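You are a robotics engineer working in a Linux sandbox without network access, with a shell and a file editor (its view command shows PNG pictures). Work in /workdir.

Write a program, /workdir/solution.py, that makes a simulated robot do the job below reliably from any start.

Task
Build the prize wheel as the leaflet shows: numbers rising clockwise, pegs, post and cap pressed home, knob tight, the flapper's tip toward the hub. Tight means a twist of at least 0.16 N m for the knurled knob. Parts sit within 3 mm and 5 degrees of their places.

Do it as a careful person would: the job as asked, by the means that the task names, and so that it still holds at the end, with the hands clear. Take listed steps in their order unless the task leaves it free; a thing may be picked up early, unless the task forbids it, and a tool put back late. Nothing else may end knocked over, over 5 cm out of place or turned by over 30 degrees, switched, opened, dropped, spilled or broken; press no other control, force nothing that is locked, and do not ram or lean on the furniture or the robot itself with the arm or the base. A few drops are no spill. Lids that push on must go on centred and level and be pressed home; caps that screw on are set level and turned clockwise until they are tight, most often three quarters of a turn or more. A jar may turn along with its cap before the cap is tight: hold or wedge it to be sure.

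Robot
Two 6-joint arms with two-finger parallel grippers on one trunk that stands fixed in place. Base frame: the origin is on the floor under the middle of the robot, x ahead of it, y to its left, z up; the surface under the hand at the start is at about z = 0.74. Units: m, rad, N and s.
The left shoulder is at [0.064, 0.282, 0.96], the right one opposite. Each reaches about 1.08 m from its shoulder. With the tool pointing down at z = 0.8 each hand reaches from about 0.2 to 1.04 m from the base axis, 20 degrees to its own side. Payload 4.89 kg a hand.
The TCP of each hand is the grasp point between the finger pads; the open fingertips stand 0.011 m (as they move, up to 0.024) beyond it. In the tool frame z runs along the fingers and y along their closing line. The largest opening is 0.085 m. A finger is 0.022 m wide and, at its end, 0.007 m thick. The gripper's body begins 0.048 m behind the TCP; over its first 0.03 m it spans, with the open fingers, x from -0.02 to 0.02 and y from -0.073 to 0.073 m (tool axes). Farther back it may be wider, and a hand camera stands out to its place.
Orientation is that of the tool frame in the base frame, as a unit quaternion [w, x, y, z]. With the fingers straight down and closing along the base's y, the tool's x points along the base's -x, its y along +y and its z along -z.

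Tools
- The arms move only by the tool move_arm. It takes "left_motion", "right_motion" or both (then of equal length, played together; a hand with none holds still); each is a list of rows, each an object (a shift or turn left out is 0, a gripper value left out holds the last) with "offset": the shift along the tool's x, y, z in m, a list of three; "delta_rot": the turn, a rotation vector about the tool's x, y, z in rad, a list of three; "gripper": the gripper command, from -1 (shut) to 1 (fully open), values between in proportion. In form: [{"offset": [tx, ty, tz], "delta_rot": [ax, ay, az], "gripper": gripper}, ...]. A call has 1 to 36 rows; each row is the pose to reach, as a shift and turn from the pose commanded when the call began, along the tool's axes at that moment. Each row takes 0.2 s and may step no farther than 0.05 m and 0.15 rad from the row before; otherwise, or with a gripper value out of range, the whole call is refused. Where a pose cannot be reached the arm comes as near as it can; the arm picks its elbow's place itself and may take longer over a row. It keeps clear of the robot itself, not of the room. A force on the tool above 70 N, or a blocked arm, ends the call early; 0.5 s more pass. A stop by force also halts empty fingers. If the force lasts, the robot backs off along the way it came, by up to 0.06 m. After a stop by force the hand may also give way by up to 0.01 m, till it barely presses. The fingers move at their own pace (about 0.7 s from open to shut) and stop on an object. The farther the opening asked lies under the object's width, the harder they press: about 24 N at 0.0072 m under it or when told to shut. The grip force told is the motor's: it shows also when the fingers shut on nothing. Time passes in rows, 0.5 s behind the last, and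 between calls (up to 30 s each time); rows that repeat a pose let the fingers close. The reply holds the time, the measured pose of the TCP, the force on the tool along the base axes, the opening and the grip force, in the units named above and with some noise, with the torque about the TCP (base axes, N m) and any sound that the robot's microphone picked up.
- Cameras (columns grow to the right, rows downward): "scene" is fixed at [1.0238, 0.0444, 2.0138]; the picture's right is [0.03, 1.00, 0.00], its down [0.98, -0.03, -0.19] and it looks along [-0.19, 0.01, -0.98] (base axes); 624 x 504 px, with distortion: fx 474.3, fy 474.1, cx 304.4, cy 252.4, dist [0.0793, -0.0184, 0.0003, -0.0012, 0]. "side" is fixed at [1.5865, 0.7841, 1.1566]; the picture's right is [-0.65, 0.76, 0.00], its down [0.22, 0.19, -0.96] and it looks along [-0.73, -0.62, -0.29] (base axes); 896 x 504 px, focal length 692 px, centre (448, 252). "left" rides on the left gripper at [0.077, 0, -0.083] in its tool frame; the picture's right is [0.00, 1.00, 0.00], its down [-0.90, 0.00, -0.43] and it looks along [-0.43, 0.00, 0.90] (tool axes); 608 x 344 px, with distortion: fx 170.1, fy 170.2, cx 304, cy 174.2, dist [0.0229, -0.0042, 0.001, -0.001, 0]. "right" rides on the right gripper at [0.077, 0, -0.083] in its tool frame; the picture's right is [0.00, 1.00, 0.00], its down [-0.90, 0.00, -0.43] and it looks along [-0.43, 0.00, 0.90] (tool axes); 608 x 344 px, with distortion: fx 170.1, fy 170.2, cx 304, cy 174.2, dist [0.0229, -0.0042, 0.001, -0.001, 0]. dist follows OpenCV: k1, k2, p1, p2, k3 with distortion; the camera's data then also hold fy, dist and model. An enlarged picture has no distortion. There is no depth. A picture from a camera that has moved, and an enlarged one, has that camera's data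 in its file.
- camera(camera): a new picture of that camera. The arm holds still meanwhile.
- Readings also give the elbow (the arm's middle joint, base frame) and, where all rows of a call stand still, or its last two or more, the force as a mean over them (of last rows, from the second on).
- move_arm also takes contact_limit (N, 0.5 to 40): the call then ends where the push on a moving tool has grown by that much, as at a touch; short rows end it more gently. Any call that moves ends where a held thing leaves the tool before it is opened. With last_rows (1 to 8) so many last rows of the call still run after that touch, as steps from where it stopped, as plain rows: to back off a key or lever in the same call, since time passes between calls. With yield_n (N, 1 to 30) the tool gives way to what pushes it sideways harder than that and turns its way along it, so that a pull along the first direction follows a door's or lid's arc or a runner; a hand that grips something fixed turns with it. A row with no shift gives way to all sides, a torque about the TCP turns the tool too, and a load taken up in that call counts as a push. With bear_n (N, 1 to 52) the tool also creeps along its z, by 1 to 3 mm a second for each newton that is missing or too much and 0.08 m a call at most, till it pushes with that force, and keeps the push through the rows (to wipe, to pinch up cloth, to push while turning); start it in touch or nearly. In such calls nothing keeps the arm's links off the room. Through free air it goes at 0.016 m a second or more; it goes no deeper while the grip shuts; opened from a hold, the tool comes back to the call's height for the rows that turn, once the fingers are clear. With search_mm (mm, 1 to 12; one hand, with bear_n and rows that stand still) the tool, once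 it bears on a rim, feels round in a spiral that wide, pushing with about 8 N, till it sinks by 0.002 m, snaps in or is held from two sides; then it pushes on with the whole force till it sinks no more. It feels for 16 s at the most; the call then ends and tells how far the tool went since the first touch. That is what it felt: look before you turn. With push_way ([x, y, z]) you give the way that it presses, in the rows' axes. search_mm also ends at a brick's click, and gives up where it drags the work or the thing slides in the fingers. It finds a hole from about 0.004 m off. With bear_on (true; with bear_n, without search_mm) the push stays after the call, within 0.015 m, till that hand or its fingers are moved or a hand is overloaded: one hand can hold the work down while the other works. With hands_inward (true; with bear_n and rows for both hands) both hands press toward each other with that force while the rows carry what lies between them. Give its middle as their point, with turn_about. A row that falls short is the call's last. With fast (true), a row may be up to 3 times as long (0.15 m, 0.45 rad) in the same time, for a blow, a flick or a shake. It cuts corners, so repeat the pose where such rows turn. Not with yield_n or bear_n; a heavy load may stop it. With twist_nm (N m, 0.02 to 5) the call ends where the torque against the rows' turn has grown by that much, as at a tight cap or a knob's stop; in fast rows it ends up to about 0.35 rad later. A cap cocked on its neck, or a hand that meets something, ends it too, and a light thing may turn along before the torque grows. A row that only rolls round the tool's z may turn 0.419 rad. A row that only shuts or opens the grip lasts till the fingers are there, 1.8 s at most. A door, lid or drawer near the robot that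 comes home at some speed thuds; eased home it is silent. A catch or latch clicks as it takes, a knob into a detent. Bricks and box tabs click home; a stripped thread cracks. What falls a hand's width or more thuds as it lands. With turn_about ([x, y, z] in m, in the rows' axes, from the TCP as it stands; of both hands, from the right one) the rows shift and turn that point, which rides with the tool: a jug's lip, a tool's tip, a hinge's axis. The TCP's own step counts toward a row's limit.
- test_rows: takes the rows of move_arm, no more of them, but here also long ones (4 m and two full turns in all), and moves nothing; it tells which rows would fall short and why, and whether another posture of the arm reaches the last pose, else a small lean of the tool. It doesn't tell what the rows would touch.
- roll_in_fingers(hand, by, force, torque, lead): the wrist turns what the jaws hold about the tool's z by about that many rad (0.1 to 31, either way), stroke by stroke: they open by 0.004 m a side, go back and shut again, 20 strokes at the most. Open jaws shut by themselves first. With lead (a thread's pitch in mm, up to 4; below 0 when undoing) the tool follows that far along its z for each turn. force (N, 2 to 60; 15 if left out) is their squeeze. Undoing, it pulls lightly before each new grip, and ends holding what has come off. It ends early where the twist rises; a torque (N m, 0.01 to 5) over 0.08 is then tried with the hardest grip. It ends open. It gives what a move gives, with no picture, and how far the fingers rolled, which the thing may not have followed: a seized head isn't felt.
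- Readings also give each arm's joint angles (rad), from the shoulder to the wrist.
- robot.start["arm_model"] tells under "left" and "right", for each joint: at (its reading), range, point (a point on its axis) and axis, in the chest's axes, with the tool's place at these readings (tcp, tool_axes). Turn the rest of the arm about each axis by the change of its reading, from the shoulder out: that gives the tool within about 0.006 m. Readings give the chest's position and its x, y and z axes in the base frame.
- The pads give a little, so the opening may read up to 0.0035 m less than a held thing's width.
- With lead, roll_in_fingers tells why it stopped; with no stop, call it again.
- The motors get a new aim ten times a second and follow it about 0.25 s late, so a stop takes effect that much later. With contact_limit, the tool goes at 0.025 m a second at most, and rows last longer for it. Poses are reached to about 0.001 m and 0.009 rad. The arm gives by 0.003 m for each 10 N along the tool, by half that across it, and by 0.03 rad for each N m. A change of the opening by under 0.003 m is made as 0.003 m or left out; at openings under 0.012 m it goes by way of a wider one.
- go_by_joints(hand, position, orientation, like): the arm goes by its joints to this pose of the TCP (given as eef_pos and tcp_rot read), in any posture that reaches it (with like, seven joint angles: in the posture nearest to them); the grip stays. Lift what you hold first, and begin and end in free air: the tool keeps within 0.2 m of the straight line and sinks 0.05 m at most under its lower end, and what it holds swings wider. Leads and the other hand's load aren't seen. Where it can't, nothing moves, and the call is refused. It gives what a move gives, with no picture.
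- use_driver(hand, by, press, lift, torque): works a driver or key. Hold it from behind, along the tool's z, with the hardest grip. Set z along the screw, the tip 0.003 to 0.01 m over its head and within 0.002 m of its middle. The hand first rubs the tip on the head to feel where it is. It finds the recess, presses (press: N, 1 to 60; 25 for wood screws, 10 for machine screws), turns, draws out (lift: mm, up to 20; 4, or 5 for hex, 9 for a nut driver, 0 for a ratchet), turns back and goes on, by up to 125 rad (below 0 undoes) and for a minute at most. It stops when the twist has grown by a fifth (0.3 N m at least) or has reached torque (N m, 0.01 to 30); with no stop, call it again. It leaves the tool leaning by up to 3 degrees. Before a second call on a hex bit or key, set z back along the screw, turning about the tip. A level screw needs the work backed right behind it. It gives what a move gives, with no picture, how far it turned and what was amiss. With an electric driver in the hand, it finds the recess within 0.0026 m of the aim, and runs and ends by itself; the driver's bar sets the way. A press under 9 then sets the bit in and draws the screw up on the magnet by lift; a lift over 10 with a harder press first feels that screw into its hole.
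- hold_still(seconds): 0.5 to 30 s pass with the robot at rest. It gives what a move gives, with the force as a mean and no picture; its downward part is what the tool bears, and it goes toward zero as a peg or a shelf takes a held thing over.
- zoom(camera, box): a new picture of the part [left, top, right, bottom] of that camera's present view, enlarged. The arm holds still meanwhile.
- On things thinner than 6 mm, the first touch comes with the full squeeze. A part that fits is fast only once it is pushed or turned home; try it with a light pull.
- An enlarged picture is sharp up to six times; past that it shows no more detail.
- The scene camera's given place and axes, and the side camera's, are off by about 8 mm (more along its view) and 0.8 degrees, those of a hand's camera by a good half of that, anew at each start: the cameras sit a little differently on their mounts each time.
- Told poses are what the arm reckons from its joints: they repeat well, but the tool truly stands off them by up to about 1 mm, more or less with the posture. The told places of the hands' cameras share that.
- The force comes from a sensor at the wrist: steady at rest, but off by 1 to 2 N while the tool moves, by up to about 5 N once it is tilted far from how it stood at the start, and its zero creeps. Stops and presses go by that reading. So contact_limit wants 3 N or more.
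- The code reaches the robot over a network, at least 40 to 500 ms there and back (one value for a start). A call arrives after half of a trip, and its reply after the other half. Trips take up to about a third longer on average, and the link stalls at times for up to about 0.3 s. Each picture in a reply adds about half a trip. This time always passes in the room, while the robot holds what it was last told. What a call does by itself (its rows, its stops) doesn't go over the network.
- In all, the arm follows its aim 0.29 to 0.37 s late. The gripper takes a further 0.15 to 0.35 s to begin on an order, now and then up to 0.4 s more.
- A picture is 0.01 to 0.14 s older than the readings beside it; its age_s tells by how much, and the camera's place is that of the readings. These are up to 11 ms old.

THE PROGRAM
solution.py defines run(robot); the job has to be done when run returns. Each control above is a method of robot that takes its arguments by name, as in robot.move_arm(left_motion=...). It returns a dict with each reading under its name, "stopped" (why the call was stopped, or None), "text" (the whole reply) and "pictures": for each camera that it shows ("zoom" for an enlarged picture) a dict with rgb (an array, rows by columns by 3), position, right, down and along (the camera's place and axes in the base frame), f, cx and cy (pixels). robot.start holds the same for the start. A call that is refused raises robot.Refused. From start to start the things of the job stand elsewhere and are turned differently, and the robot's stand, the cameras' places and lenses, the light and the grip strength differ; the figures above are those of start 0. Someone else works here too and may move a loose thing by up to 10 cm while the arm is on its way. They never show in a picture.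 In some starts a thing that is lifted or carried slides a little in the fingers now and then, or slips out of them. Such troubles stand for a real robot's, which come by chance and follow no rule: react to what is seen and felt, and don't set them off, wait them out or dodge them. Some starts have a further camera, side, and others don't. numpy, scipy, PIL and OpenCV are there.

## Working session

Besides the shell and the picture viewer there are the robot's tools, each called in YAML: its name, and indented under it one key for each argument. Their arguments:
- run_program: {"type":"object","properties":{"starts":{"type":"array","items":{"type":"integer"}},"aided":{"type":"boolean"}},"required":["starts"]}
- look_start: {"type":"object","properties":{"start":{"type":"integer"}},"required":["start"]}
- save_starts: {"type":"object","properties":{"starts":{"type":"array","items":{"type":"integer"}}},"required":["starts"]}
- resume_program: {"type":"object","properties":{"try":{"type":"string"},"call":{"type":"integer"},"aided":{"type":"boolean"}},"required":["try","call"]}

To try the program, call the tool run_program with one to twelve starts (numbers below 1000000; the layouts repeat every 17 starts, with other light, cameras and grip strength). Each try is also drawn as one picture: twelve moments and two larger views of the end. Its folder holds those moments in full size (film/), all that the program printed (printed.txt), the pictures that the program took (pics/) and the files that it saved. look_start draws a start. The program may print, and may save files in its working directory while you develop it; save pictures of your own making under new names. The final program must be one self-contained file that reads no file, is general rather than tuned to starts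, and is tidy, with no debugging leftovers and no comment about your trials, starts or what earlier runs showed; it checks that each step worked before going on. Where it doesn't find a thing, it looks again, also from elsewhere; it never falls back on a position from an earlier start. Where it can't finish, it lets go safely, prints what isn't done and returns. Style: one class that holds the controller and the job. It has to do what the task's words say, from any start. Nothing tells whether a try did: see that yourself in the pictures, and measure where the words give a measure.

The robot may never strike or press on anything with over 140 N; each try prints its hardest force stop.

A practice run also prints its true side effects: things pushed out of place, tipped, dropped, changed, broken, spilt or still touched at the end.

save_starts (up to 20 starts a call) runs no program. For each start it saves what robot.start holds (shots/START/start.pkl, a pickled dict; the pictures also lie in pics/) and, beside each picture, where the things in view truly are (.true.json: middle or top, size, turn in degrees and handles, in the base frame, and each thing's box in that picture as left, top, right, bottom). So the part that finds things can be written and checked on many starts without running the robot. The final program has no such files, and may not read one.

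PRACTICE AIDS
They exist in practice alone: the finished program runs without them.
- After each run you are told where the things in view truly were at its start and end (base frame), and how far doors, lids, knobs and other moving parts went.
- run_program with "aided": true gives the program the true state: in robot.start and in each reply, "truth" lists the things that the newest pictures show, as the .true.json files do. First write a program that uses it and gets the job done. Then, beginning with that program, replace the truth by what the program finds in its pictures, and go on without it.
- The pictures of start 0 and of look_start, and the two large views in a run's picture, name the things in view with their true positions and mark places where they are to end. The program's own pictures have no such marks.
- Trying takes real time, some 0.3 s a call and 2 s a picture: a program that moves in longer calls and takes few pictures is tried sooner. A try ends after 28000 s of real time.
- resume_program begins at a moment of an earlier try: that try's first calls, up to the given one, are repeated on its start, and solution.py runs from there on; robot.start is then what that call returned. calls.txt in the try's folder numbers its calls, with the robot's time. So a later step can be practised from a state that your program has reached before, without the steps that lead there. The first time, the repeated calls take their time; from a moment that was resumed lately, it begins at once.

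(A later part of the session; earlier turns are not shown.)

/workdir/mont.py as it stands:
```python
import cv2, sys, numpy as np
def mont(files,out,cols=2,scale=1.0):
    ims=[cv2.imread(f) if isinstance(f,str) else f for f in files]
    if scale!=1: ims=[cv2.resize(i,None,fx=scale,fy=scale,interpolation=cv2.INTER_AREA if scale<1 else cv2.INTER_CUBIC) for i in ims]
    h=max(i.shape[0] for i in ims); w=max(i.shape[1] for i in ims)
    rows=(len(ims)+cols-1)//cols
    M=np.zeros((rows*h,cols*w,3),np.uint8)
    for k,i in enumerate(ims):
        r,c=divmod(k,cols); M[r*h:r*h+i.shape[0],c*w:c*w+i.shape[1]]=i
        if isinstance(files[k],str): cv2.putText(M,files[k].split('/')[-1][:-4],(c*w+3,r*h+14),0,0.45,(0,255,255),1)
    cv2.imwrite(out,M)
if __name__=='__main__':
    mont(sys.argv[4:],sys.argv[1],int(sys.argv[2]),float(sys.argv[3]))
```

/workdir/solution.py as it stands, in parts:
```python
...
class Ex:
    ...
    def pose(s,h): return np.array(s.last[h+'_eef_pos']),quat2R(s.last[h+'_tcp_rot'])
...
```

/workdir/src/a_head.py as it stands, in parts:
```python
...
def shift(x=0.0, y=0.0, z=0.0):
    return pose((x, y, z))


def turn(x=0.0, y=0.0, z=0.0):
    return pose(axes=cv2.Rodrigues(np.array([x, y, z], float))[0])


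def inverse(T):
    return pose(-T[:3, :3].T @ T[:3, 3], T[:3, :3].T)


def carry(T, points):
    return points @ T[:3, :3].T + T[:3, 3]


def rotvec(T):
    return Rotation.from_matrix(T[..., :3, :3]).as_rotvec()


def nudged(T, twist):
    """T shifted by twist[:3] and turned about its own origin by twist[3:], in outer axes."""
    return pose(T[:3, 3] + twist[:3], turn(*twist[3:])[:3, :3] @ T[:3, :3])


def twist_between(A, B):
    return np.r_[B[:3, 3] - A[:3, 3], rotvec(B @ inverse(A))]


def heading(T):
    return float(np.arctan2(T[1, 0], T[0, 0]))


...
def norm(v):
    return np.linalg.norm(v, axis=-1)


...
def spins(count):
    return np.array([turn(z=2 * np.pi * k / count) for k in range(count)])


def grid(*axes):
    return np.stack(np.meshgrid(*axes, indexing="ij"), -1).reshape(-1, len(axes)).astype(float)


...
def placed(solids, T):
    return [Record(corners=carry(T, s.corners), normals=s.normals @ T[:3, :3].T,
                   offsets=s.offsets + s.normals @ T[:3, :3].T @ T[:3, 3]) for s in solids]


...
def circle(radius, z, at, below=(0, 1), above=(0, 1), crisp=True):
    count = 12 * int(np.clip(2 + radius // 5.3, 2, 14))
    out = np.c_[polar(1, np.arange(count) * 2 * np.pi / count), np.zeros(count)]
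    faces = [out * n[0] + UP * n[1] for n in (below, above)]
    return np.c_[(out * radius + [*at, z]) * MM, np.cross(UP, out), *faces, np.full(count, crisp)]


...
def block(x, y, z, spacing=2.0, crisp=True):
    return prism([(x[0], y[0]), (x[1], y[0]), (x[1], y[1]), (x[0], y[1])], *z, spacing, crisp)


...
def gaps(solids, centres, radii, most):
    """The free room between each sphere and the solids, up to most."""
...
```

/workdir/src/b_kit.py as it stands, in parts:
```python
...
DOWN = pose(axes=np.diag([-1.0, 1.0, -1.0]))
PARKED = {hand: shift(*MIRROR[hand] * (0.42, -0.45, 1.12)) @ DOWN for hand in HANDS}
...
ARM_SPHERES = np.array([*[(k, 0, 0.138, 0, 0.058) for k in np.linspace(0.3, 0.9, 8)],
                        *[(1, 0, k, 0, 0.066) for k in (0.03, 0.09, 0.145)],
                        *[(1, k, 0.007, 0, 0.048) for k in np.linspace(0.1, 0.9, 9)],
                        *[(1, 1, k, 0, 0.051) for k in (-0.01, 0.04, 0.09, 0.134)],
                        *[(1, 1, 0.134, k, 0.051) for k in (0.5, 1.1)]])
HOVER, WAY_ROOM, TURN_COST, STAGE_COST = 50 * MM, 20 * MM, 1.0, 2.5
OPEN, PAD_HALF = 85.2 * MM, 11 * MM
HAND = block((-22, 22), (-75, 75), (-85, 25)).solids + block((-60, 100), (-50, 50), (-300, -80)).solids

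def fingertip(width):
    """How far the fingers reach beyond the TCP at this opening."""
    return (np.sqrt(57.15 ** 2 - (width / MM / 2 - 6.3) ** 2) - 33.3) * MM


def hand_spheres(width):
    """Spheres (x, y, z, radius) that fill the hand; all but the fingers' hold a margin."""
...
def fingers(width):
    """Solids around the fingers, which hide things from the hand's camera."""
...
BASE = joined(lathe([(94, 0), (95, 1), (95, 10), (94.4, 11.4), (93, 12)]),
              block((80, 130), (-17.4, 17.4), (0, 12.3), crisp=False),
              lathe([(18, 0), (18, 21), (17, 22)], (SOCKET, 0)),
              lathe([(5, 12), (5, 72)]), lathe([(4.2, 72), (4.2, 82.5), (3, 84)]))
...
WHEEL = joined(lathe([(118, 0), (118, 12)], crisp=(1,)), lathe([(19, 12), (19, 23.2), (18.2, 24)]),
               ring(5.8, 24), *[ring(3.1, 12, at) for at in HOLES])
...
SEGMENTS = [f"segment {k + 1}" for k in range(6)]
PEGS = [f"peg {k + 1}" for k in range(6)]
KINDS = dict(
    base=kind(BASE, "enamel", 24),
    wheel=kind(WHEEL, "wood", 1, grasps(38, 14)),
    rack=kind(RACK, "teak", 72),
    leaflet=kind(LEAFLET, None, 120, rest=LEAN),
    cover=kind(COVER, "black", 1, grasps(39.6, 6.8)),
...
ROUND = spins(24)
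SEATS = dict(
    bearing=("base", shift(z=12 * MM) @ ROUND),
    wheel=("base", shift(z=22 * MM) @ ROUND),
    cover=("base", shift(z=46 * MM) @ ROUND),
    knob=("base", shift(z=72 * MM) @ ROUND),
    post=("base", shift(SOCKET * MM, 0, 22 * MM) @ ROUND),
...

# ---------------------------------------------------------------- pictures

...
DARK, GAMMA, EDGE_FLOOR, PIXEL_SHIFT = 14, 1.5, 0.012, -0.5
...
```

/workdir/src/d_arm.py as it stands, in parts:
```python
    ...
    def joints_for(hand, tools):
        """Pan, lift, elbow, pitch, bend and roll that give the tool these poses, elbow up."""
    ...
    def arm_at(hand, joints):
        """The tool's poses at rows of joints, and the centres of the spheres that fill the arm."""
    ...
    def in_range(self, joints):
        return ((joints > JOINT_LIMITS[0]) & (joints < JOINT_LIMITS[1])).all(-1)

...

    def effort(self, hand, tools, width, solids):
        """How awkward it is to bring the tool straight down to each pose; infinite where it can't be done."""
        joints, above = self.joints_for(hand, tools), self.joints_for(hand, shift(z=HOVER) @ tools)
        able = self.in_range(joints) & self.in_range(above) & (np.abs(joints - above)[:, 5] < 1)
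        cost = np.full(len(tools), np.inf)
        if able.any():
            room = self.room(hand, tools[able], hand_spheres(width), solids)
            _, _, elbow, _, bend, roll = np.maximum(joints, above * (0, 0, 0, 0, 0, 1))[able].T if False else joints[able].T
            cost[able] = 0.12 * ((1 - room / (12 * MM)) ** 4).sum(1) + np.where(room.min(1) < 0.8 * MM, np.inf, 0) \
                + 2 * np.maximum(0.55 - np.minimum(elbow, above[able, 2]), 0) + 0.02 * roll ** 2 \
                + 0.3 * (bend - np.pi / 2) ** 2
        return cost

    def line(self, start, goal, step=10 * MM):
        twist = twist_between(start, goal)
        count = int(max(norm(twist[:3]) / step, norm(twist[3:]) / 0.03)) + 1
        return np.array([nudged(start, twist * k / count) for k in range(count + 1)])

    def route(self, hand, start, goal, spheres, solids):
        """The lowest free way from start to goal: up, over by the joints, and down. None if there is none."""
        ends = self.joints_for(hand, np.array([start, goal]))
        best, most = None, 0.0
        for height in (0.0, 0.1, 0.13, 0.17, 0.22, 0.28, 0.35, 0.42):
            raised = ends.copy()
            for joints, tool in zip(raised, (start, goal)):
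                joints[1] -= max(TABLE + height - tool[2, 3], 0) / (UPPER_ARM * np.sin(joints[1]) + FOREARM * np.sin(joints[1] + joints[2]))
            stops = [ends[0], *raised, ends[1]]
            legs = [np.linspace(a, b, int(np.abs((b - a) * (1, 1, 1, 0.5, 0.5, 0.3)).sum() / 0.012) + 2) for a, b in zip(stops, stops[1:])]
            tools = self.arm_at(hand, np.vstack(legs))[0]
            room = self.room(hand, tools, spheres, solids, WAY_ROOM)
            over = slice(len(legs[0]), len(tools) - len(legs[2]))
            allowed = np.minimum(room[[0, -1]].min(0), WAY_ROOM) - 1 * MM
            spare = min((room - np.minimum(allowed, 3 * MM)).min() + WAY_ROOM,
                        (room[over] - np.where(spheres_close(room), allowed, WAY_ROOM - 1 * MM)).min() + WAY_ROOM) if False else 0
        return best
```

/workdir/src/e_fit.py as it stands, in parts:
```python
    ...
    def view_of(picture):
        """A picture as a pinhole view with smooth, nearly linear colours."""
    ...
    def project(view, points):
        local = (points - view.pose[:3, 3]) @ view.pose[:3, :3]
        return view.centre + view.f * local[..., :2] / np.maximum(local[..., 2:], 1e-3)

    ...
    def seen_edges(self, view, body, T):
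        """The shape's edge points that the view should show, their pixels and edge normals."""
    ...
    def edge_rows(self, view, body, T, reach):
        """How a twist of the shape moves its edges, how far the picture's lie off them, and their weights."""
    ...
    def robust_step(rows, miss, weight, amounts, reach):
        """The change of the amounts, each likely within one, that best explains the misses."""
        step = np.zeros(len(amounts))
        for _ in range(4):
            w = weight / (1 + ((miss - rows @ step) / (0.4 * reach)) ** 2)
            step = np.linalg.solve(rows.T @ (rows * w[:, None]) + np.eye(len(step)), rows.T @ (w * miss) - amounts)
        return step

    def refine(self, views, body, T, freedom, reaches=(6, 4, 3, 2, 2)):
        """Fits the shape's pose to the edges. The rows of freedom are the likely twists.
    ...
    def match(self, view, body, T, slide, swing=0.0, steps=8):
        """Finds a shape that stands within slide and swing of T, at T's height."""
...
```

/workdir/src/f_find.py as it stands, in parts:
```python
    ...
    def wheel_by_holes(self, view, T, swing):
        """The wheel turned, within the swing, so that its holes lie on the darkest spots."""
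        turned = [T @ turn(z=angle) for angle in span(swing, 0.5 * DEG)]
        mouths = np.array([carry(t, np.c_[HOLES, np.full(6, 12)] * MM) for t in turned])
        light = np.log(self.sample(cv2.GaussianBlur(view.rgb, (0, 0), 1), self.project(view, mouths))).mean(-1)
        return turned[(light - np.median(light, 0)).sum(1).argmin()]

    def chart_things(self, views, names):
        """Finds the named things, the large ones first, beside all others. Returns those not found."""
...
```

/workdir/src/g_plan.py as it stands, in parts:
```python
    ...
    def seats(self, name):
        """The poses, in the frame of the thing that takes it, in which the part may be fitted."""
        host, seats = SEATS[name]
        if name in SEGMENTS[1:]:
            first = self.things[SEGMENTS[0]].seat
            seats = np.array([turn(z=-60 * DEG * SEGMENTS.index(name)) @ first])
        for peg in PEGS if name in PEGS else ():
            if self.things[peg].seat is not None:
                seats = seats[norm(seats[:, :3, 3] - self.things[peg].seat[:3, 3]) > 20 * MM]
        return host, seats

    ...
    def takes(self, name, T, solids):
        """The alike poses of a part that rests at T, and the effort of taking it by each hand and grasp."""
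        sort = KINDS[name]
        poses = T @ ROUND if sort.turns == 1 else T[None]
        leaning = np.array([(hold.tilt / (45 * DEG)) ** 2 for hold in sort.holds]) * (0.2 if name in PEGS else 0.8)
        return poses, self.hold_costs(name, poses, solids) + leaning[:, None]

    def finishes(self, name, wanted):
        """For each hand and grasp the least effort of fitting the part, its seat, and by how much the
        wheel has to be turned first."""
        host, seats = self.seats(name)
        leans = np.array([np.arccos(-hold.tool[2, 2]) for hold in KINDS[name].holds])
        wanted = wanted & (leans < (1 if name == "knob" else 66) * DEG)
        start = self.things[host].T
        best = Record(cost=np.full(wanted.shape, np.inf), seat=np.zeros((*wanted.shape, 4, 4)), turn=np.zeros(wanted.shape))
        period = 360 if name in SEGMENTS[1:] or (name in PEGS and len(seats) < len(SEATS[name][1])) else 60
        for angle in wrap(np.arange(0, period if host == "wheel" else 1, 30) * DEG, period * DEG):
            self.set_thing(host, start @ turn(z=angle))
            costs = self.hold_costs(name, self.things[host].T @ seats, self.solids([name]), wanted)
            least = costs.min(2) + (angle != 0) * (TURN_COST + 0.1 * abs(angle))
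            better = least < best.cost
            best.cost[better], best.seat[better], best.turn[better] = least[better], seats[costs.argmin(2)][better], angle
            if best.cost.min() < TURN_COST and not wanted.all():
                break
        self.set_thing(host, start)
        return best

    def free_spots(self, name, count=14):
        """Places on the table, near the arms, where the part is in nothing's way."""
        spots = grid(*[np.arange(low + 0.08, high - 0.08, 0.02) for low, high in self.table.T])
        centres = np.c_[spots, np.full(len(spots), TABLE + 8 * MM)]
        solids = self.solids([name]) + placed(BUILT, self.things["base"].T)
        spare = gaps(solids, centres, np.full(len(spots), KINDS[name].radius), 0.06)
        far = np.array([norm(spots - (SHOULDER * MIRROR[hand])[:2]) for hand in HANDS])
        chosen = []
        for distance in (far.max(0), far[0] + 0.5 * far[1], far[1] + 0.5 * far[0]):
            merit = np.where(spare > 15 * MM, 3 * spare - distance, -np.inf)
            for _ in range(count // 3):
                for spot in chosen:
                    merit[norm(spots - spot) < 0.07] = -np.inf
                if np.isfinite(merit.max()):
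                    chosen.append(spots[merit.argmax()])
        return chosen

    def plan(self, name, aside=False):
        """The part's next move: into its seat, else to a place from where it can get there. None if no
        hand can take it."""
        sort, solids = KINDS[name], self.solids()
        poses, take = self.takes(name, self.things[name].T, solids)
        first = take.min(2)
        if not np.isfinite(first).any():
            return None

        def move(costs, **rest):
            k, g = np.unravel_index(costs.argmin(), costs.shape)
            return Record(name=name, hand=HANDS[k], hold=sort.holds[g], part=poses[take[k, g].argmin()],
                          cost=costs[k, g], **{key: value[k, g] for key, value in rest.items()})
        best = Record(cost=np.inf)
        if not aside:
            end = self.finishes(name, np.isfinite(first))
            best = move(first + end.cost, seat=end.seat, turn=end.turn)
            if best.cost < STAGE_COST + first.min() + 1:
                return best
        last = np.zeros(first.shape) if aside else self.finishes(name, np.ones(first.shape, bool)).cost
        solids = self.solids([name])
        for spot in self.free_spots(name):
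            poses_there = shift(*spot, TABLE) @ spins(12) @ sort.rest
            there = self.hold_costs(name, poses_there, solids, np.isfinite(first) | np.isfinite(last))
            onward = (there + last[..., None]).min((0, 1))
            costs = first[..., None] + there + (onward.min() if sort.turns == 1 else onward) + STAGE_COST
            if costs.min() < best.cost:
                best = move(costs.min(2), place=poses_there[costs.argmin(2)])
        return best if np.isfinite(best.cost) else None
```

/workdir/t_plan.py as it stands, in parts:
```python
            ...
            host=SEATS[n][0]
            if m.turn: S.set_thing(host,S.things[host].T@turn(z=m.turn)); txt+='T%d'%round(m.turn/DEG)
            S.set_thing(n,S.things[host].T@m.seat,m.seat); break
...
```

```bash
cd /workdir; cat > src/c_link.py <<'E'

class Trouble(Exception):
    """A step did not work out."""


class WheelBuilder:
    """The controller and the job."""

    def __init__(self, robot):
        self.robot = robot
        self.reading = dict(robot.start)
        self.lens = {camera: self.view_of(robot.start["pictures"][camera]) for camera in ("scene", *HANDS)}
        self.mount = {hand: inverse(self.tool(hand)) @ self.lens[hand].told for hand in HANDS}
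        self.trim = dict.fromkeys(self.lens, np.eye(4))  # from each camera's told pose to its true one
        self.unloaded = dict.fromkeys(HANDS, np.zeros(3))  # the force that each hand reads in free air
        self.things = {}
        self.held = None
        self.table = None

    def set_thing(self, name, T, seat=None):
        """Records where a thing is. A seat is its pose on the thing that carries it."""
        skirt = SKIRT if name == "wheel" and seat is not None else []
        self.things[name] = Record(T=T, seat=seat, solids=placed(KINDS[name].body.solids + skirt, T))
        for other, thing in self.things.items():
            if thing.seat is not None and SEATS[other][0] == name:
                self.set_thing(other, T @ thing.seat, thing.seat)

    def move_thing(self, name, T):
        seat = self.things[name].seat
        self.set_thing(name, T, seat if seat is None else inverse(self.things[SEATS[name][0]].T) @ T)

    def fitted(self, name):
        return name in self.things and self.things[name].seat is not None

    # ------------------------------------------------------------ moving

    def call(self, control, **arguments):
        try:
            reply = getattr(self.robot, control)(**arguments)
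        except self.robot.Refused as refusal:
            raise Trouble(f"{control} was refused: {refusal}")
        self.reading.update(reply)
        if self.held:
            self.set_thing(self.held.name, self.tool(self.held.hand) @ self.held.grip)
        return reply

    def tool(self, hand):
        return pose(self.reading[hand + "_eef_pos"], Rotation.from_quat(np.roll(self.reading[hand + "_tcp_rot"], -1)).as_matrix())

    def width(self, hand):
        return self.reading[hand + "_width"]

    def force(self, hand):
        return self.reading[hand + "_force"] - self.unloaded[hand]

    def rows(self, hand, tools, width=None):
        local = inverse(self.tool(hand)) @ np.array(tools)
        grip = {} if width is None else dict(gripper=float(np.clip(2 * width / OPEN - 1, -1, 1)))
        return [dict(offset=T[:3, 3].tolist(), delta_rot=w.tolist(), **grip) for T, w in zip(local, rotvec(local))]

    def follow(self, hand, way, width=None, pace=1.0, **options):
        """Moves the tool along a list of close poses. Returns why it was stopped, or None."""
        way = np.array(way)
        steps = np.maximum(norm(np.diff(way[:, :3, 3], axis=0)) / ROW_SHIFT,
                           norm(rotvec(way[1:] @ way[:-1].transpose(0, 2, 1))) / ROW_TURN) / pace
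        done = np.r_[0, np.cumsum(steps + 1e-9)]
        marks = np.interp(np.linspace(0, done[-1], int(done[-1]) + 2)[1:], done, np.arange(len(way)))
        tools = [nudged(way[k], twist_between(way[k], way[k + 1]) * (mark - k))
                 for mark, k in zip(marks, np.minimum(np.int32(marks), len(way) - 2))]
        while tools:
            near = norm(rotvec(inverse(self.tool(hand)) @ np.array(tools[:35]))) < 2.0
            count = np.r_[near, False].argmin()
            batch, tools = tools[:count], tools[count:]
            rows = self.rows(hand, batch + batch[-1:], width)
            stopped = self.call("move_arm", **{hand + "_motion": rows}, **options)["stopped"]
            if stopped:
                return stopped
            if norm(self.tool(hand)[:3, 3] - batch[-1][:3, 3]) > 8 * MM and not options:
                return "it fell short"
        return None

    def slide(self, hand, goal, width=None, **options):
        """Moves the tool in a straight line. Returns why it was stopped, or None."""
        return self.follow(hand, self.line(self.tool(hand), goal), width, **options)

    def go(self, hand, way, width=None, pace=1.0):
        """Moves the tool through free air, along a way or straight to a pose."""
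        stopped = self.follow(hand, way if way.ndim == 3 else self.line(self.tool(hand), way), width, pace)
        if stopped:
            raise Trouble(f"the {hand} hand was stopped: {stopped}")
        self.unloaded[hand] = np.array(self.reading[hand + "_force"])

    def grip(self, hand, width):
        self.call("move_arm", **{hand + "_motion": self.rows(hand, [self.tool(hand)], width)})

    def relax(self, hand):
        """Takes back the push of the arm, which gives like a spring."""
        for _ in range(3):
            force = self.force(hand)
            if norm(force) < 3:
                break
            self.slide(hand, shift(*force * GIVE) @ self.tool(hand))

    def travel(self, hand, goal, width=None):
        """Parks the other hand and brings this one to a pose, over or around all things."""
        other = HANDS[hand == "left"]
        if norm(twist_between(self.tool(other), PARKED[other])) > 0.03:
            self.go(other, self.route(other, PARKED[other], self.width(other)))
        if norm(twist_between(self.tool(hand), goal)) > 0.002:
            self.go(hand, self.route(hand, goal, max(self.width(hand), width or 0)), width)

    def park(self):
        self.travel("left", PARKED["left"])

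    def rise(self):
        """Lifts both hands from where they start and parks them, clear of the view and of all things."""
        motions = {}
        for hand in HANDS:
            start, end = self.tool(hand), PARKED[hand]
            top = pose((*start[:2, 3], end[2, 3]), start[:3, :3])
            tools = [nudged(a, twist_between(a, b) * k / count) for a, b, count in ((start, top, 4), (top, end, 12))
                     for k in range(1, count + 1)]
            motions[hand + "_motion"] = self.rows(hand, tools + [end])
        self.call("move_arm", **motions)

E
python3 - <<'E'
import re
p='/workdir/src/d_arm.py'; s=open(p).read()
i=s.index('    def effort(')
s=s[:i]+'''    def effort(self, hand, tools, width, solids):
        """How awkward it is to bring the tool straight down to each pose; infinite where it can't be done."""
        joints, above = self.joints_for(hand, tools), self.joints_for(hand, shift(z=HOVER) @ tools)
        able = self.in_range(joints) & self.in_range(above) & (np.abs(joints - above)[:, 5] < 1)
        cost = np.full(len(tools), np.inf)
        if able.any():
            spheres = hand_spheres(width)
            room = self.room(hand, tools[able], spheres, solids)
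            wanted = np.where(np.r_[spheres[:, 3], ARM_SPHERES[:, 4]] < 6 * MM, 5 * MM, 12 * MM)
            _, _, elbow, _, bend, roll = joints[able].T
            cost[able] = 0.12 * (np.maximum(1 - room / wanted, 0) ** 3).sum(1) + 0.02 * roll ** 2 \\
                + 2 * np.maximum(0.55 - np.minimum(elbow, above[able, 2]), 0) + 0.3 * (bend - np.pi / 2) ** 2 \\
                + np.where(room.min(1) < 0.8 * MM, np.inf, 0)
        return cost

    @staticmethod
    def line(start, goal):
        twist = twist_between(start, goal)
        count = int(max(norm(twist[:3]) / (5 * MM), norm(twist[3:]) / 0.03)) + 1
        return np.array([nudged(start, twist * k / count) for k in range(count + 1)])

    def column(self, hand, tool, height):
        """The joints that raise the tool to a height: straight up, but inward where the arm is too short."""
        joints = self.joints_for(hand, self.line(tool, shift(z=max(height - tool[2, 3], 0)) @ tool))
        joints[:, 1:3] += np.maximum(min(0.3, joints[0, 2]) - joints[:, 2:3], 0) * (-0.48, 1)
        return joints

    def load_spheres(self):
        """Spheres, in the tool's frame, around the part that is held."""
        edges = KINDS[self.held.name].body.edges[:, :3]
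        points = carry(self.held.grip, edges[::len(edges) // 100 + 1])
        return np.c_[points, np.full(len(points), 1 * MM)]

    def route(self, hand, goal, width):
        """The lowest free way to the goal: up, over by the joints, and down."""
        start, spheres, solids = self.tool(hand), hand_spheres(width), self.solids()
        if self.held and self.held.hand == hand:
            spheres, solids = np.vstack([spheres, self.load_spheres()]), self.solids([self.held.name])
        ways = []
        for height in TABLE + np.array([0.0, 0.1, 0.13, 0.16, 0.2, 0.25, 0.31, 0.38, 0.45]):
            up, down = self.column(hand, start, height), self.column(hand, goal, height)[::-1]
            count = int(np.abs(down[0] - up[-1]) @ (1, 0.7, 0.5, 0.4, 0.3, 0.15) / 0.012) + 2
            way = self.arm_at(hand, np.vstack([up, np.linspace(up[-1], down[0], count), down]))[0]
            room = self.room(hand, way, spheres, solids + GROUND, WAY_ROOM).min(1)
            gone = np.r_[0, np.cumsum(norm(np.diff(way[:, :3, 3], axis=0)))]
            wanted = np.minimum(np.minimum(room[0] + 0.1 * gone, room[-1] + 0.1 * (gone[-1] - gone)), WAY_ROOM)
            ways.append(((room - wanted).min(), room.min() - min(room[0], room[-1], 3 * MM), way))
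            if ways[-1][0] > -2 * MM:
                return way
        _, spare, way = max(ways, key=lambda entry: entry[1] + 0.1 * entry[0])
        if spare < -2 * MM:
            raise Trouble(f"the {hand} hand has no free way")
        return way

'''
open(p,'w').write(s)
p='/workdir/src/b_kit.py'; s=open(p).read()
s=s.replace('''OPEN, PAD_HALF = 85.2 * MM, 11 * MM
''','''ROW_SHIFT, ROW_TURN, GIVE = 40 * MM, 0.12, 0.3 * MM
OPEN, PAD_HALF = 85.2 * MM, 11 * MM
GROUND = placed(block((-2000, 2000), (-2000, 2000), (-99, 0), 999).solids, shift(z=TABLE))
''')
open(p,'w').write(s)
p='/workdir/src/g_plan.py'; s=open(p).read()
s=s.replace("self.set_thing(host, start @ turn(z=angle))","self.move_thing(host, start @ turn(z=angle))").replace("self.set_thing(host, start)","self.move_thing(host, start)")
s=s.replace("if self.things[peg].seat is not None:","if self.fitted(peg):")
open(p,'w').write(s)
E
cat > src/h_eye.py <<'E'
    # ------------------------------------------------------------ looking

    def snap(self, camera, box=None):
        reply = self.call("zoom", camera=camera, box=[float(b) for b in box]) if box else self.call("camera", camera=camera)
        view = self.view_of(reply["pictures"]["zoom" if box else camera])
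        view.pose = view.told @ self.trim[camera]
        for hand in HANDS:
            view.arms += placed(fingers(self.width(hand)) if hand == camera else HAND, self.tool(hand))
        return view

    def look(self, camera, centre, radius):
        """An enlarged view of what lies within a radius of a point."""
        lens = self.lens[camera]
        lens.pose = (self.tool(camera) @ self.mount[camera] if camera in HANDS else lens.told) @ self.trim[camera]
        around = self.project(lens, centre + radius * BEVELS)
        share = np.clip((np.ptp(around, axis=0) / lens.size).max(), 1 / 6, 1)
        corner = np.clip((around.min(0) + around.max(0) - share * lens.size) / 2, 0, (1 - share) * lens.size)
        return self.snap(camera, [*corner, *(corner + share * lens.size)])

    def overview(self):
        """The scene camera's whole view and enlarged parts of it, with the arms out of the way."""
        size = self.lens["scene"].size
        return [self.snap("scene")] + [self.snap("scene", [*corner * size, *(corner + 0.4) * size])
                                       for corner in grid((0, 0.3, 0.6), (0, 0.3, 0.6))]

    def adjust(self, camera, views, found, spread):
        """Trims a camera so that all its views show the base at one pose. found: where each shows it now."""
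        start, trim, amounts = self.things["base"].T, self.trim[camera], np.zeros(12)
        for reach in (30, 6, 4, 3, 2, 2):
            T, fits = nudged(start, (amounts * spread)[:6]), []
            for view, guess in zip(views, found or [T] * len(views)):
                rows, miss, weight = self.edge_rows(view, BASE, guess, 3 if found else reach)
                axes, lever = view.pose[:3, :3], guess[:3, 3] - view.pose[:3, 3]
                by_camera = -np.c_[rows[:, :3] @ axes, (rows[:, 3:] + np.cross(lever, rows[:, :3])) @ axes]
                fits.append((np.c_[rows, by_camera] * spread, miss + rows @ twist_between(T, guess), weight * 0.3))
            rows, miss, weight = map(np.concatenate, zip(*fits))
            amounts += self.robust_step(rows, miss, weight, amounts, reach)
            self.trim[camera], found = trim @ nudged(np.eye(4), (amounts * spread)[6:]), None
            for view in views:
                view.pose = view.told @ self.trim[camera]
        self.set_thing("base", nudged(start, (amounts * spread)[:6]))
        support = np.mean((weight > 0) & (np.abs(miss) < 1.5)) if len(miss) else 0
        self.note("adjust", camera, support, twist_between(np.eye(4), self.trim[camera]) / MM, self.things["base"].T[:3, 3])
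        if support < 0.4:
            raise Trouble(f"the {camera} camera doesn't show the base clearly")

    def vantages(self, hand, centre, distance, room):
        """Roomy poses of the tool from which its camera sees a point, the easiest first."""
        tools = np.array([shift(*centre) @ turn(z=yaw) @ DOWN @ turn(x=side) @ turn(y=tilt) @ shift(-0.03, 0, -distance)
                          for yaw, side, tilt in grid(np.arange(0, 360, 20), (-15, 0, 15), (-25, -12, 0, 15)) * DEG])
        joints = self.joints_for(hand, tools)
        free = self.room(hand, tools, hand_spheres(OPEN), self.solids(), 2 * room).min(1) > room
        cost = np.abs(joints[:, 5]) + np.abs(joints[:, 3:5] - (0, np.pi / 2)).sum(1)
        able = np.flatnonzero(free & self.in_range(joints) & (joints[:, 2] > 0.4) & (np.abs(joints[:, 5]) < 2))
        return tools[able[cost[able].argsort()]]

    def calibrate(self, hand):
        """Finds how the hand's camera truly sits, from unlike views of the base."""
        tools = self.vantages(hand, self.things["base"].T[:3, 3] + 20 * MM * UP, 0.16, 40 * MM)
        if not len(tools):
            raise Trouble(f"the {hand} hand can't look at the base")
        chosen = [0]
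        for _ in range(3):
            chosen.append(np.min([norm(rotvec(inverse(tools[k]) @ tools) * (2, 2, 1)) for k in chosen], 0).argmax())
        views, found = [], []
        for k in sorted(chosen, key=lambda k: self.joints_for(hand, tools[k])[5]):
            self.travel(hand, tools[k], OPEN)
            T = self.things["base"].T
            view = self.look(hand, carry(T, np.array([25, 0, 20]) * MM), 0.13)
            view.screens = self.solids(["base"])
            T = self.match(view, BASE, T, 15 * MM if views else 45 * MM, 0.1, 12)[0]
            T, support = self.refine([view], BASE, T, np.diag([8 * MM] * 3 + [0.02] * 3), (8, 6, 4, 3, 2))
            self.note("calibrate", hand, support, T[:3, 3])
            if support > 0.4:
                views.append(view)
                found.append(T)
                self.set_thing("base", shift(*T[:2, 3], TABLE) @ turn(z=heading(T)))
        if len(views) < 3:
            raise Trouble(f"the {hand} camera doesn't find the base")
        self.adjust(hand, views, found, np.array([0.02, 0.02, 0, 0, 0, 0.1] + [5 * MM] * 3 + [0.01] * 3))

    def get_bearings(self):
        """Charts the table and brings all cameras into agreement about the base."""
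        self.rise()
        views = self.overview()
        missing, chart = self.chart_things(views, list(KINDS))
        if "base" in missing:
            raise Trouble("the base isn't to be seen")
        seen = self.things["base"].T
        close = self.look("scene", carry(seen, np.array([25, 0, 20]) * MM), 0.13)
        close.screens = self.solids(["base"])
        seen = self.refine([close], BASE, seen, np.diag([0.01, 0.01, 0.03, 0, 0, 0.05]), (8, 6, 4, 3, 2))[0]
        for hand in HANDS:
            self.calibrate(hand)
        self.adjust("scene", [close], [seen], np.array([0] * 6 + [8 * MM, 8 * MM, 25 * MM] + [0.015] * 3))
        for view in views:
            view.pose = view.told @ self.trim["scene"]
        self.table = self.chart_things(views, [name for name in KINDS if name != "base"])[1].limits

    def survey(self):
        """Finds all loose parts anew with the scene camera."""
        self.park()
        self.chart_things(self.overview(), [name for name in SEATS if not self.fitted(name)])

    def locate(self, view, name, slide):
        """Measures a thing that stands near its recorded pose. Returns whether the view shows it there."""
        sort, T = KINDS[name], self.things[name].T
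        view.screens = self.solids([name])
        guesses = [T]
        if name in PEGS and not self.fitted(name):
            middle = shift(*carry(T, np.array([0, 0, 20 * MM])))
            guesses = middle @ spins(4) @ inverse(middle) @ T
        swing = 0 if sort.turns == 1 else 2.5 / sort.turns
        fits = [self.match(view, sort.body, guess, slide, swing) for guess in guesses]
        if name == "wheel":
            fits = [self.match(view, WHEEL, self.wheel_by_holes(view, fits[0][0], 30 * DEG), 2 * MM, 0.01)]
        T, support = max(fits, key=lambda fit: fit[1])
        self.note("locate", name, support, T, view)
        if support > 0.55:
            self.move_thing(name, T)
        return support > 0.55

    def measure(self, hand, name):
        """Measures a loose part and the things next to it. Returns whether the part is there."""
        sort = KINDS[name]
        centre = carry(self.things[name].T, sort.corners.mean(0))
        view = self.look(hand, centre, sort.radius + 25 * MM)
        if not self.locate(view, name, 14 * MM):
            return False
        for other, thing in list(self.things.items()):
            near = gaps(thing.solids, centre[None], np.array([sort.radius]), 1.0)[0] < 25 * MM
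            if near and other != name and thing.seat is None and other not in ("base", "leaflet", "post"):
                self.locate(view, other, 7 * MM)
        return True

    def measure_work(self, hand):
        """Measures where the base stands and how the wheel is turned on it."""
        base = self.things["base"].T
        view = self.look(hand, carry(base, np.array([20, 0, 30]) * MM), 0.125)
        if self.fitted("wheel"):
            if not self.locate(view, "wheel", 8 * MM):
                raise Trouble("the wheel isn't where it was")
            wheel = self.things["wheel"].T
            self.set_thing("base", shift(*(wheel - base)[:2, 3]) @ base)
            self.move_thing("wheel", wheel)
        elif not self.locate(view, "base", 8 * MM):
            raise Trouble("the base isn't where it was")

    def measure_load(self):
        """Measures how the held part sits in the fingers."""
        hand, name = self.held.hand, self.held.name
        sort, tool, T = KINDS[name], self.tool(hand), self.things[name].T
        view = self.look(hand, carry(T, sort.corners.mean(0)), sort.radius + 8 * MM)
        pivot = carry(tool, np.array([0, 0, fingertip(self.width(hand)) - 5 * MM]))
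        axes = tool[:3, :3].T
        freedom = np.block([[axes, 0 * axes], [np.cross(axes, T[:3, 3] - pivot), axes]])
        freedom *= np.array([1.5 * MM, 0.5 * MM, 1 * MM, 0.005, 0.03, 0.01])[:, None]
        T, support = self.refine([view], sort.body, T, freedom, (14, 10, 6, 4, 3, 2))
        self.note("load", name, support, T, view, twist_between(self.held.grip, inverse(tool) @ T) / MM)
        if support < 0.5:
            raise Trouble(f"the {name} doesn't sit in the fingers as it should")
        self.held.grip = inverse(tool) @ T
        self.set_thing(name, T)

E
cat > src/i_job.py <<'E'
    # ------------------------------------------------------------ handling

    def opening(self, hand, tool, width, solids):
        """The widest useful opening around a part for which the fingers have room."""
        for spare in np.array([20, 14, 10, 8]) * MM:
            if self.room(hand, tool[None], hand_spheres(width + spare), solids).min() > 2.5 * MM:
                return width + spare
        return width + 6 * MM

    @staticmethod
    def alike(name, T, like):
        """Of the poses that are all the same as T for a round part, the one nearest to like."""
        return T @ turn(z=heading(inverse(T) @ like)) if KINDS[name].turns == 1 or name in PEGS else T

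    def take(self, move):
        """Looks at a part from above, grips it and lifts it."""
        hand, name, hold = move.hand, move.name, move.hold
        tool = move.part @ hold.tool
        self.travel(hand, shift(z=HOVER + KINDS[name].rest[2, 3]) @ tool, hold.width + 20 * MM)
        if not self.measure(hand, name):
            raise Trouble(f"the {name} isn't where it was")
        part = self.alike(name, self.things[name].T, move.part)
        tool, solids = part @ hold.tool, self.solids()
        if norm(twist_between(move.part, part)[3:]) > 0.5 or np.isinf(self.effort(hand, tool[None], hold.width + 6 * MM, solids)):
            return False
        self.go(hand, shift(z=CLOSE + KINDS[name].corners[:, 2].max() * (name not in PEGS)) @ tool,
                self.opening(hand, tool, hold.width, solids))
        self.slide(hand, tool, contact_limit=6)
        self.note("at grasp", twist_between(tool, self.tool(hand)) / MM, self.force(hand))
        if self.tool(hand)[2, 3] > tool[2, 3] + 2.5 * MM:
            self.go(hand, shift(z=HOVER) @ tool)
            raise Trouble(f"the fingers met something at the {name}")
        self.relax(hand)
        self.grip(hand, 0)
        self.note("grip", self.width(hand), hold.width, self.force(hand))
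        if abs(self.width(hand) + 1.5 * MM - hold.width) > 3.5 * MM:
            self.grip(hand, hold.width + 8 * MM)
            self.go(hand, shift(z=HOVER) @ tool)
            raise Trouble(f"the fingers missed the {name}")
        grip = inverse(self.tool(hand)) @ part
        grip[1, 3] = inverse(hold.tool)[1, 3]
        self.held = Record(hand=hand, name=name, grip=grip, width=self.width(hand))
        self.go(hand, shift(z=HOVER) @ tool, pace=0.5)
        return True

    def let_go(self, seat=None):
        """Opens the fingers and lifts them off."""
        hand, name = self.held.hand, self.held.name
        self.relax(hand)
        width, self.held = self.held.width + 1.5 * MM, None
        self.grip(hand, self.opening(hand, self.tool(hand), width, self.solids([name])))
        self.set_thing(name, self.things[name].T, seat)
        self.go(hand, shift(z=HOVER) @ self.tool(hand), pace=0.5)

    def goal_for(self, place, planned):
        """The tool's pose that brings the held part to a place, near to the planned pose of the tool."""
        return self.alike(self.held.name, place, planned @ self.held.grip) @ inverse(self.held.grip)

    def set_down(self, move):
        """Lays the held part on a free place of the table."""
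        hand, planned = move.hand, move.place @ move.hold.tool
        self.travel(hand, shift(z=HOVER) @ planned)
        self.measure_load()
        goal = self.goal_for(move.place, planned)
        self.go(hand, shift(z=CLOSE) @ goal)
        self.slide(hand, shift(z=-2 * MM) @ goal, contact_limit=4)
        self.let_go()
        self.set_thing(move.name, move.place)

    def height_over(self, place):
        return self.things[self.held.name].T[2, 3] - place[2, 3]

    def push(self, hand, force, **options):
        """Bears straight down with a force."""
        way = (-self.tool(hand)[2, :3]).tolist()
        rows = self.rows(hand, [self.tool(hand)] * 8)
        reply = self.call("move_arm", **{hand + "_motion": rows}, bear_n=force, push_way=way, **options)
        self.note("push", reply["text"])

    def fit(self, move):
        """Brings the held part into its seat."""
        hand, name = move.hand, move.name
        host, fitting = SEATS[name][0], FITTINGS[name]
        planned = self.things[host].T @ move.seat @ move.hold.tool
        self.travel(hand, shift(z=fitting.entry + 35 * MM) @ planned)
        self.measure_load()
        if name != "wheel":
            self.measure_work(hand)
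        place = self.things[host].T @ move.seat
        goal = self.goal_for(place, self.things[host].T @ move.seat @ move.hold.tool)
        self.go(hand, shift(z=fitting.entry + 12 * MM) @ goal)
        self.go(hand, shift(z=fitting.entry + 3 * MM) @ goal)
        self.note("over", name, twist_between(goal, self.tool(hand)) / MM)
        self.slide(hand, shift(z=-2 * MM) @ goal, contact_limit=5)
        self.note("down", name, self.height_over(place) / MM, self.force(hand), twist_between(goal, self.tool(hand)) / MM)
        if self.height_over(place) > fitting.entry - 2.5 * MM:
            self.push(hand, 10, search_mm=4)
            self.note("searched", name, self.height_over(place) / MM, self.force(hand), twist_between(goal, self.tool(hand)) / MM)
            self.relax(hand)
            self.slide(hand, shift(z=-2 * MM - self.height_over(place)) @ self.tool(hand), contact_limit=5)
            self.note("down", name, self.height_over(place) / MM, self.force(hand))
        if fitting.press:
            self.push(hand, fitting.press)
            self.note("pressed", name, self.height_over(place) / MM, self.force(hand))
        if name == "knob":
            self.relax(hand)
            self.note(self.call("roll_in_fingers", hand=hand, by=25, lead=1.25, torque=0.25, force=30)["text"])
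        self.let_go(move.seat)
        self.set_thing(name, place, move.seat)
        self.note("fitted", name)

    def turn_wheel(self, angle):
        """Turns the mounted wheel by its hub."""
        wheel, hold = self.things["wheel"].T, KINDS["wheel"].holds[len(KINDS["wheel"].holds) // 2]
        sweep = np.linspace(0, angle, int(abs(angle) / (15 * DEG)) + 2)
        options = []
        for hand in HANDS:
            for spin in ROUND:
                tools = np.array([wheel @ spin @ turn(z=a) @ shift(z=2 * MM) @ hold.tool for a in sweep])
                jump = np.abs(np.diff(self.joints_for(hand, tools)[:, 5])).max() > 1
                far = norm(self.tool(hand)[:3, 3] - wheel[:3, 3])
                cost = self.effort(hand, tools, hold.width + 6 * MM, self.solids()).max()
                options.append((np.inf if jump else cost + 0.3 * far, hand, tools[0]))
        cost, hand, tool = min(options, key=lambda option: option[0])
        if np.isinf(cost):
            raise Trouble("no hand can turn the wheel")
        self.travel(hand, shift(z=HOVER) @ tool, hold.width + 8 * MM)
        self.measure_work(hand)
        wheel, goal = self.things["wheel"].T, wheel @ turn(z=angle)
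        tool = pose((*wheel[:2, 3], tool[2, 3]), tool[:3, :3])
        self.go(hand, shift(z=CLOSE) @ tool)
        self.slide(hand, tool, contact_limit=6)
        self.grip(hand, hold.width - 4 * MM)
        self.slide(hand, nudged(self.tool(hand), np.r_[0, 0, 0, 0, 0, angle]))
        self.note("turned", self.force(hand), self.reading[hand + "_ft_torque"])
        self.grip(hand, hold.width + 8 * MM)
        self.move_thing("wheel", wheel @ turn(z=angle))
        self.go(hand, shift(z=HOVER) @ self.tool(hand), pace=0.5)
        self.measure_work(hand)

    # ------------------------------------------------------------ the job

    def step(self, names):
        """Fits the easiest of some alike parts."""
        for _ in range(8):
            moves = [move for move in (self.plan(name) for name in names if name in self.things) if move]
            if not moves:
                raise Trouble(f"no hand can take the {names[0]}")
            move = min(moves, key=lambda move: move.cost)
            self.note("plan", move)
            if getattr(move, "turn", 0):
                self.turn_wheel(move.turn)
            elif not self.take(move):
                continue
            elif hasattr(move, "place"):
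                self.set_down(move)
            else:
                return self.fit(move)
        raise Trouble(f"the {names[0]} can't be brought to its seat")

    def build(self):
        if self.table is None:
            self.get_bearings()
        for names in STEPS:
            while not all(map(self.fitted, names)):
                self.checkpoint()
                self.step([name for name in names if not self.fitted(name)])


def run(robot):
    WheelBuilder(robot).build()
E
python3 - <<'E'
p='/workdir/src/b_kit.py'; s=open(p).read()
s=s.replace("HOVER, WAY_ROOM, TURN_COST, STAGE_COST = 50 * MM, 20 * MM, 1.0, 2.5","HOVER, CLOSE, WAY_ROOM, TURN_COST, STAGE_COST = 50 * MM, 14 * MM, 20 * MM, 1.0, 2.5")
s=s.replace('''SKIRT = ''','''# How far above its seat each part first meets a rim, and the force that presses it home.
FITTINGS = {name: Record(entry=entry * MM, press=press) for names, entry, press in (
    (["bearing"], 72, 0), (["wheel"], 62, 0), (SEGMENTS, 4, 0), (PEGS, 10, 20), (["cover"], 38, 0), (["knob"], 12, 0),
    (["post"], 12, 25), (["flapper"], 18, 0), (["cap"], 8, 25)) for name in names}
STEPS = [["bearing"], ["wheel"], *[[name] for name in SEGMENTS], PEGS, ["cover"], ["knob"], ["post"], ["flapper"], ["cap"]]
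SKIRT = ''')
open(p,'w').write(s)
E
cat > src/z_dev.py <<'E'


# ======== development hooks (not part of the final program)
import base64, pickle, time, traceback, zlib
np.set_printoptions(precision=2, suppress=True, linewidth=200)
STATE = None
STOP = None


class Dev(WheelBuilder):
    calls = 0
    shots = 0
    truth = {}

    def call(self, control, **arguments):
        self.calls += 1
        reply = super().call(control, **arguments)
        if reply.get("stopped"):
            print("   stop:", str(reply["stopped"])[:110])
        if reply.get("truth"):
            self.truth = reply["truth"]
        return reply

    def note(self, *args):
        out, T = [], None
        for a in args:
            if isinstance(a, np.ndarray) and a.shape == (4, 4):
                T = a
                out.append("(%.1f %.1f %.1f h%.1f t%.1f)" % (*(a[:3, 3] * 1000 - (0, 0, 740)), heading(a) / DEG, np.arccos(min(a[2, 2], 1)) / DEG))
            elif isinstance(a, Record) and hasattr(a, "rgb"):
                im = np.clip(np.maximum(a.rgb, 0) ** (1 / GAMMA) * 255 - 14, 0, 255).astype(np.uint8)[:, :, ::-1].copy()
                for p in self.seen_edges(a, KINDS[args[1]].body, T)[1]:
                    cv2.circle(im, (int(p[0] * 16), int(p[1] * 16)), 10, (255, 0, 255), -1, cv2.LINE_AA, 4)
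                self.shots += 1
                tag = "v%03d_%s_%s" % (self.shots, args[0], args[1].replace(" ", ""))
                cv2.imwrite(tag + ".jpg", im)
                keep = {**vars(a), "rgb": a.rgb.astype(np.float16)}
                pickle.dump((keep, args[1], T, {n: (t.T, t.seat) for n, t in self.things.items()}, self.held and vars(self.held), {h: self.tool(h) for h in HANDS}), open(tag + ".pkl", "wb"))
                out.append("v%03d" % self.shots)
            elif isinstance(a, Record):
                out.append("%s %s tilt %d w%.0f cost %.1f turn %d %s" % (a.name, a.hand, round(a.hold.tilt / DEG), a.hold.width / MM, a.cost, round(getattr(a, "turn", 0) / DEG), a.place[:2, 3] if hasattr(a, "place") else ""))
            elif isinstance(a, float):
                out.append("%.4g" % a)
            elif isinstance(a, np.ndarray) and np.abs(a).max() < 1.3 and a.shape == (3,) and a[2] > 0.7:
                out.append(str(a * 1000))
            else:
                out.append(str(a))
        if args[0] != "find":
            print("[%d %.0fs]" % (self.calls, self.reading["time"]), *out)

    def checkpoint(self):
        keep = {k: v for k, v in vars(self).items() if k not in ("robot", "lens")}
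        keep["reading"] = {k: v for k, v in self.reading.items() if k != "pictures"}
        keep["things"] = {n: (t.T, t.seat) for n, t in self.things.items()}
        keep["lens"] = {c: Record(**{**vars(v), "rgb": None}) for c, v in self.lens.items()}
        pickle.dump(keep, open("state%04d.pkl" % self.calls, "wb"))
        print("== checkpoint", self.calls, "real %.0f" % (time.time() - BEGAN))
        if STOP and self.fitted(STOP):
            raise Trouble("stop")


def run(robot):
    global BEGAN
    BEGAN = time.time()
    if STATE:
        job = Dev.__new__(Dev)
        vars(job).update(pickle.loads(zlib.decompress(base64.b64decode(STATE))))
        job.robot, things, job.things = robot, job.things, {}
        for name, (T, seat) in things.items():
            job.set_thing(name, T, seat)
        job.reading.update(robot.start)
    else:
        job = Dev(robot)
    try:
        job.build()
    except Exception:
        print(traceback.format_exc()[-700:])
    print("real %.0f s, %d calls" % (time.time() - BEGAN, job.calls))
    print(" " * 1900)
E
cat > build.py <<'E'
"""python3 build.py [final] [state=FILE] [stop=NAME] [extra=FILE]"""
import sys,glob,re,base64,zlib
opt=dict(a.split('=') if '=' in a else (a,1) for a in sys.argv[1:])
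src=''.join(open(f).read() for f in sorted(glob.glob('/workdir/src/[a-y]_*.py')))
if 'final' in opt:
    src=''.join(l for l in src.splitlines(True) if not re.match(r'\s*self\.(note|checkpoint)\(',l))
else:
    dev=open('/workdir/src/z_dev.py').read()
    if 'state' in opt: dev=dev.replace('STATE = None','STATE = %r'%base64.b64encode(zlib.compress(open(opt['state'],'rb').read())).decode())
    if 'stop' in opt: dev=dev.replace('STOP = None','STOP = %r'%opt['stop'])
    src+=dev
    if 'extra' in opt: src+=open(opt['extra']).read()
open('/workdir/solution.py','w').write(src)
compile(src,'solution.py','exec')
print(len(src.splitlines()),'lines')
E
cat > offl.py <<'E'
import pickle,time,sys,glob
from mont import mont
exec(''.join(open(f).read() for f in sorted(glob.glob('/workdir/src/[a-y]_*.py'))))
class V(WheelBuilder):
    def __init__(self): self.things={}; self.notes=[]; self.held=None
    def note(self,*a): self.notes.append(a)
np.set_printoptions(precision=3,suppress=True,linewidth=160)
def to8(im): return np.clip(np.maximum(im,0)**(1/GAMMA)*255-14,0,255).astype(np.uint8)[:,:,::-1].copy()
E
sed -i 's/S.set_thing(host,S.things\[host\].T@turn/S.move_thing(host,S.things[host].T@turn/' t_plan.py
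python3 t_plan.py 0 1 2; python3 build.py stop="segment 2"
```

```text
[[-0.032  0.214  1.479 -0.     1.571 -0.032]] [-0.031, 0.215, 0.0, 1.478, 1.691, 1.571, -0.031] 2.220446049250313e-16
1.6653345369377348e-16
[[ 0.275  0.128  1.65  -0.001  1.569  0.275]] [0.276, 0.127, 0.0, 1.649, 1.778, 1.569, 0.276] 1.1102230246251565e-16
2.220446049250313e-16
0 1s beag:L-24/0.3 whel:R+12/0.1 seg1:R-12/0.1 seg2:L-12/0.3 seg3:L-12/0.2 seg4:L-12/0.2 seg5:L+12/0.3 seg6:L-12/0.2 peg1:R+0/2.7>(0.38,-0.53)R+35/0.3 peg2:L-25/0.5 peg3:R+0/2.8>(0.44,0.38)L+45/0.3 peg4:R-35/0.5 peg5:R+0/2.9>(0.44,0.37)L+45/0.5 peg6:R+35/1.7T-120 covr:R+12/0.1 knob:R+0/0.0 post:L+0/0.1 flar:L+0/0.1 capp:L-24/0.3
1 1s beag:L-24/0.3 whel:L+12/0.1 seg1:R+12/0.1 seg2:R+12/0.2 seg3:R+12/0.1 seg4:R+12/0.2 seg5:R+12/0.1 seg6:L+12/0.2 peg1:R+0/2.6>(0.25,-0.16)R+35/0.2 peg2:R+35/0.4 peg3:R+35/0.4 peg4:R-25/0.4 peg5:R+0/2.6>(0.28,-0.17)L-45/0.3 peg6:R+0/2.8>(0.25,0.16)L+35/0.3 covr:L+12/0.1 knob:L+0/0.0 post:L+0/0.1 flar:R+0/0.1 capp:R+0/0.1
2 1s beag:L-24/0.3 whel:R+12/0.1 seg1:R-12/0.1 seg2:L-12/0.3 seg3:L-12/0.2 seg4:L-12/0.2 seg5:L-12/0.1 seg6:R-12/0.2 peg1:R+20/2.7>(0.61,0.14)L+35/0.3 peg2:L-15/2.7>(0.49,0.30)L+45/0.3 peg3:R+15/2.7>(0.57,-0.61)R-35/0.3 peg4:R-20/2.9>(0.53,-0.59)R+45/0.5 peg5:R+0/3.8>(0.49,0.30)L+35/1.4T-60 peg6:R-25/0.8 covr:R+12/0.1 knob:L-12/2.6>(0.51,0.28)R+0/0.0 post:R+0/0.1 flar:L+0/0.1 capp:R+0/0.1
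1358 lines
```

```bash
cd /workdir; python3 - <<'E'
p='/workdir/src/g_plan.py'; s=open(p).read()
s=s.replace("sort, solids = KINDS[name], self.solids()\n","sort, solids = KINDS[name], self.solids([name])\n").replace("        solids = self.solids([name])\n        for spot in self.free_spots","        for spot in self.free_spots")
s=s.replace("np.array([(hold.tilt / (45 * DEG)) ** 2 for hold in sort.holds]) * (0.2 if name in PEGS else 0.8)","np.array([abs(hold.tilt) / (45 * DEG) for hold in sort.holds]) * (0.1 if name in PEGS else 0.9)")
open(p,'w').write(s)
p='/workdir/src/i_job.py'; s=open(p).read()
s=s.replace("tool, solids = part @ hold.tool, self.solids()","tool, solids = part @ hold.tool, self.solids([name])")
open(p,'w').write(s)
E
python3 t_plan.py 0 | tail -1; python3 build.py stop="segment 2"
```

```text
0 1s beag:L-24/0.5 whel:R+0/0.0 seg1:R+0/0.1 seg2:L+0/0.2 seg3:L+0/0.2 seg4:L+0/0.2 seg5:L+0/0.2 seg6:L+0/0.2 peg1:R+0/2.6>(0.38,-0.53)R+45/0.2 peg2:L-25/0.4 peg3:R+0/2.8>(0.44,0.38)L+45/0.2 peg4:R-35/0.4 peg5:R+0/2.9>(0.44,0.37)L+45/0.4 peg6:R+45/1.6T-120 covr:R+0/0.0 knob:R+0/0.0 post:L+0/0.0 flar:L+0/0.1 capp:L-24/0.5
1357 lines
```

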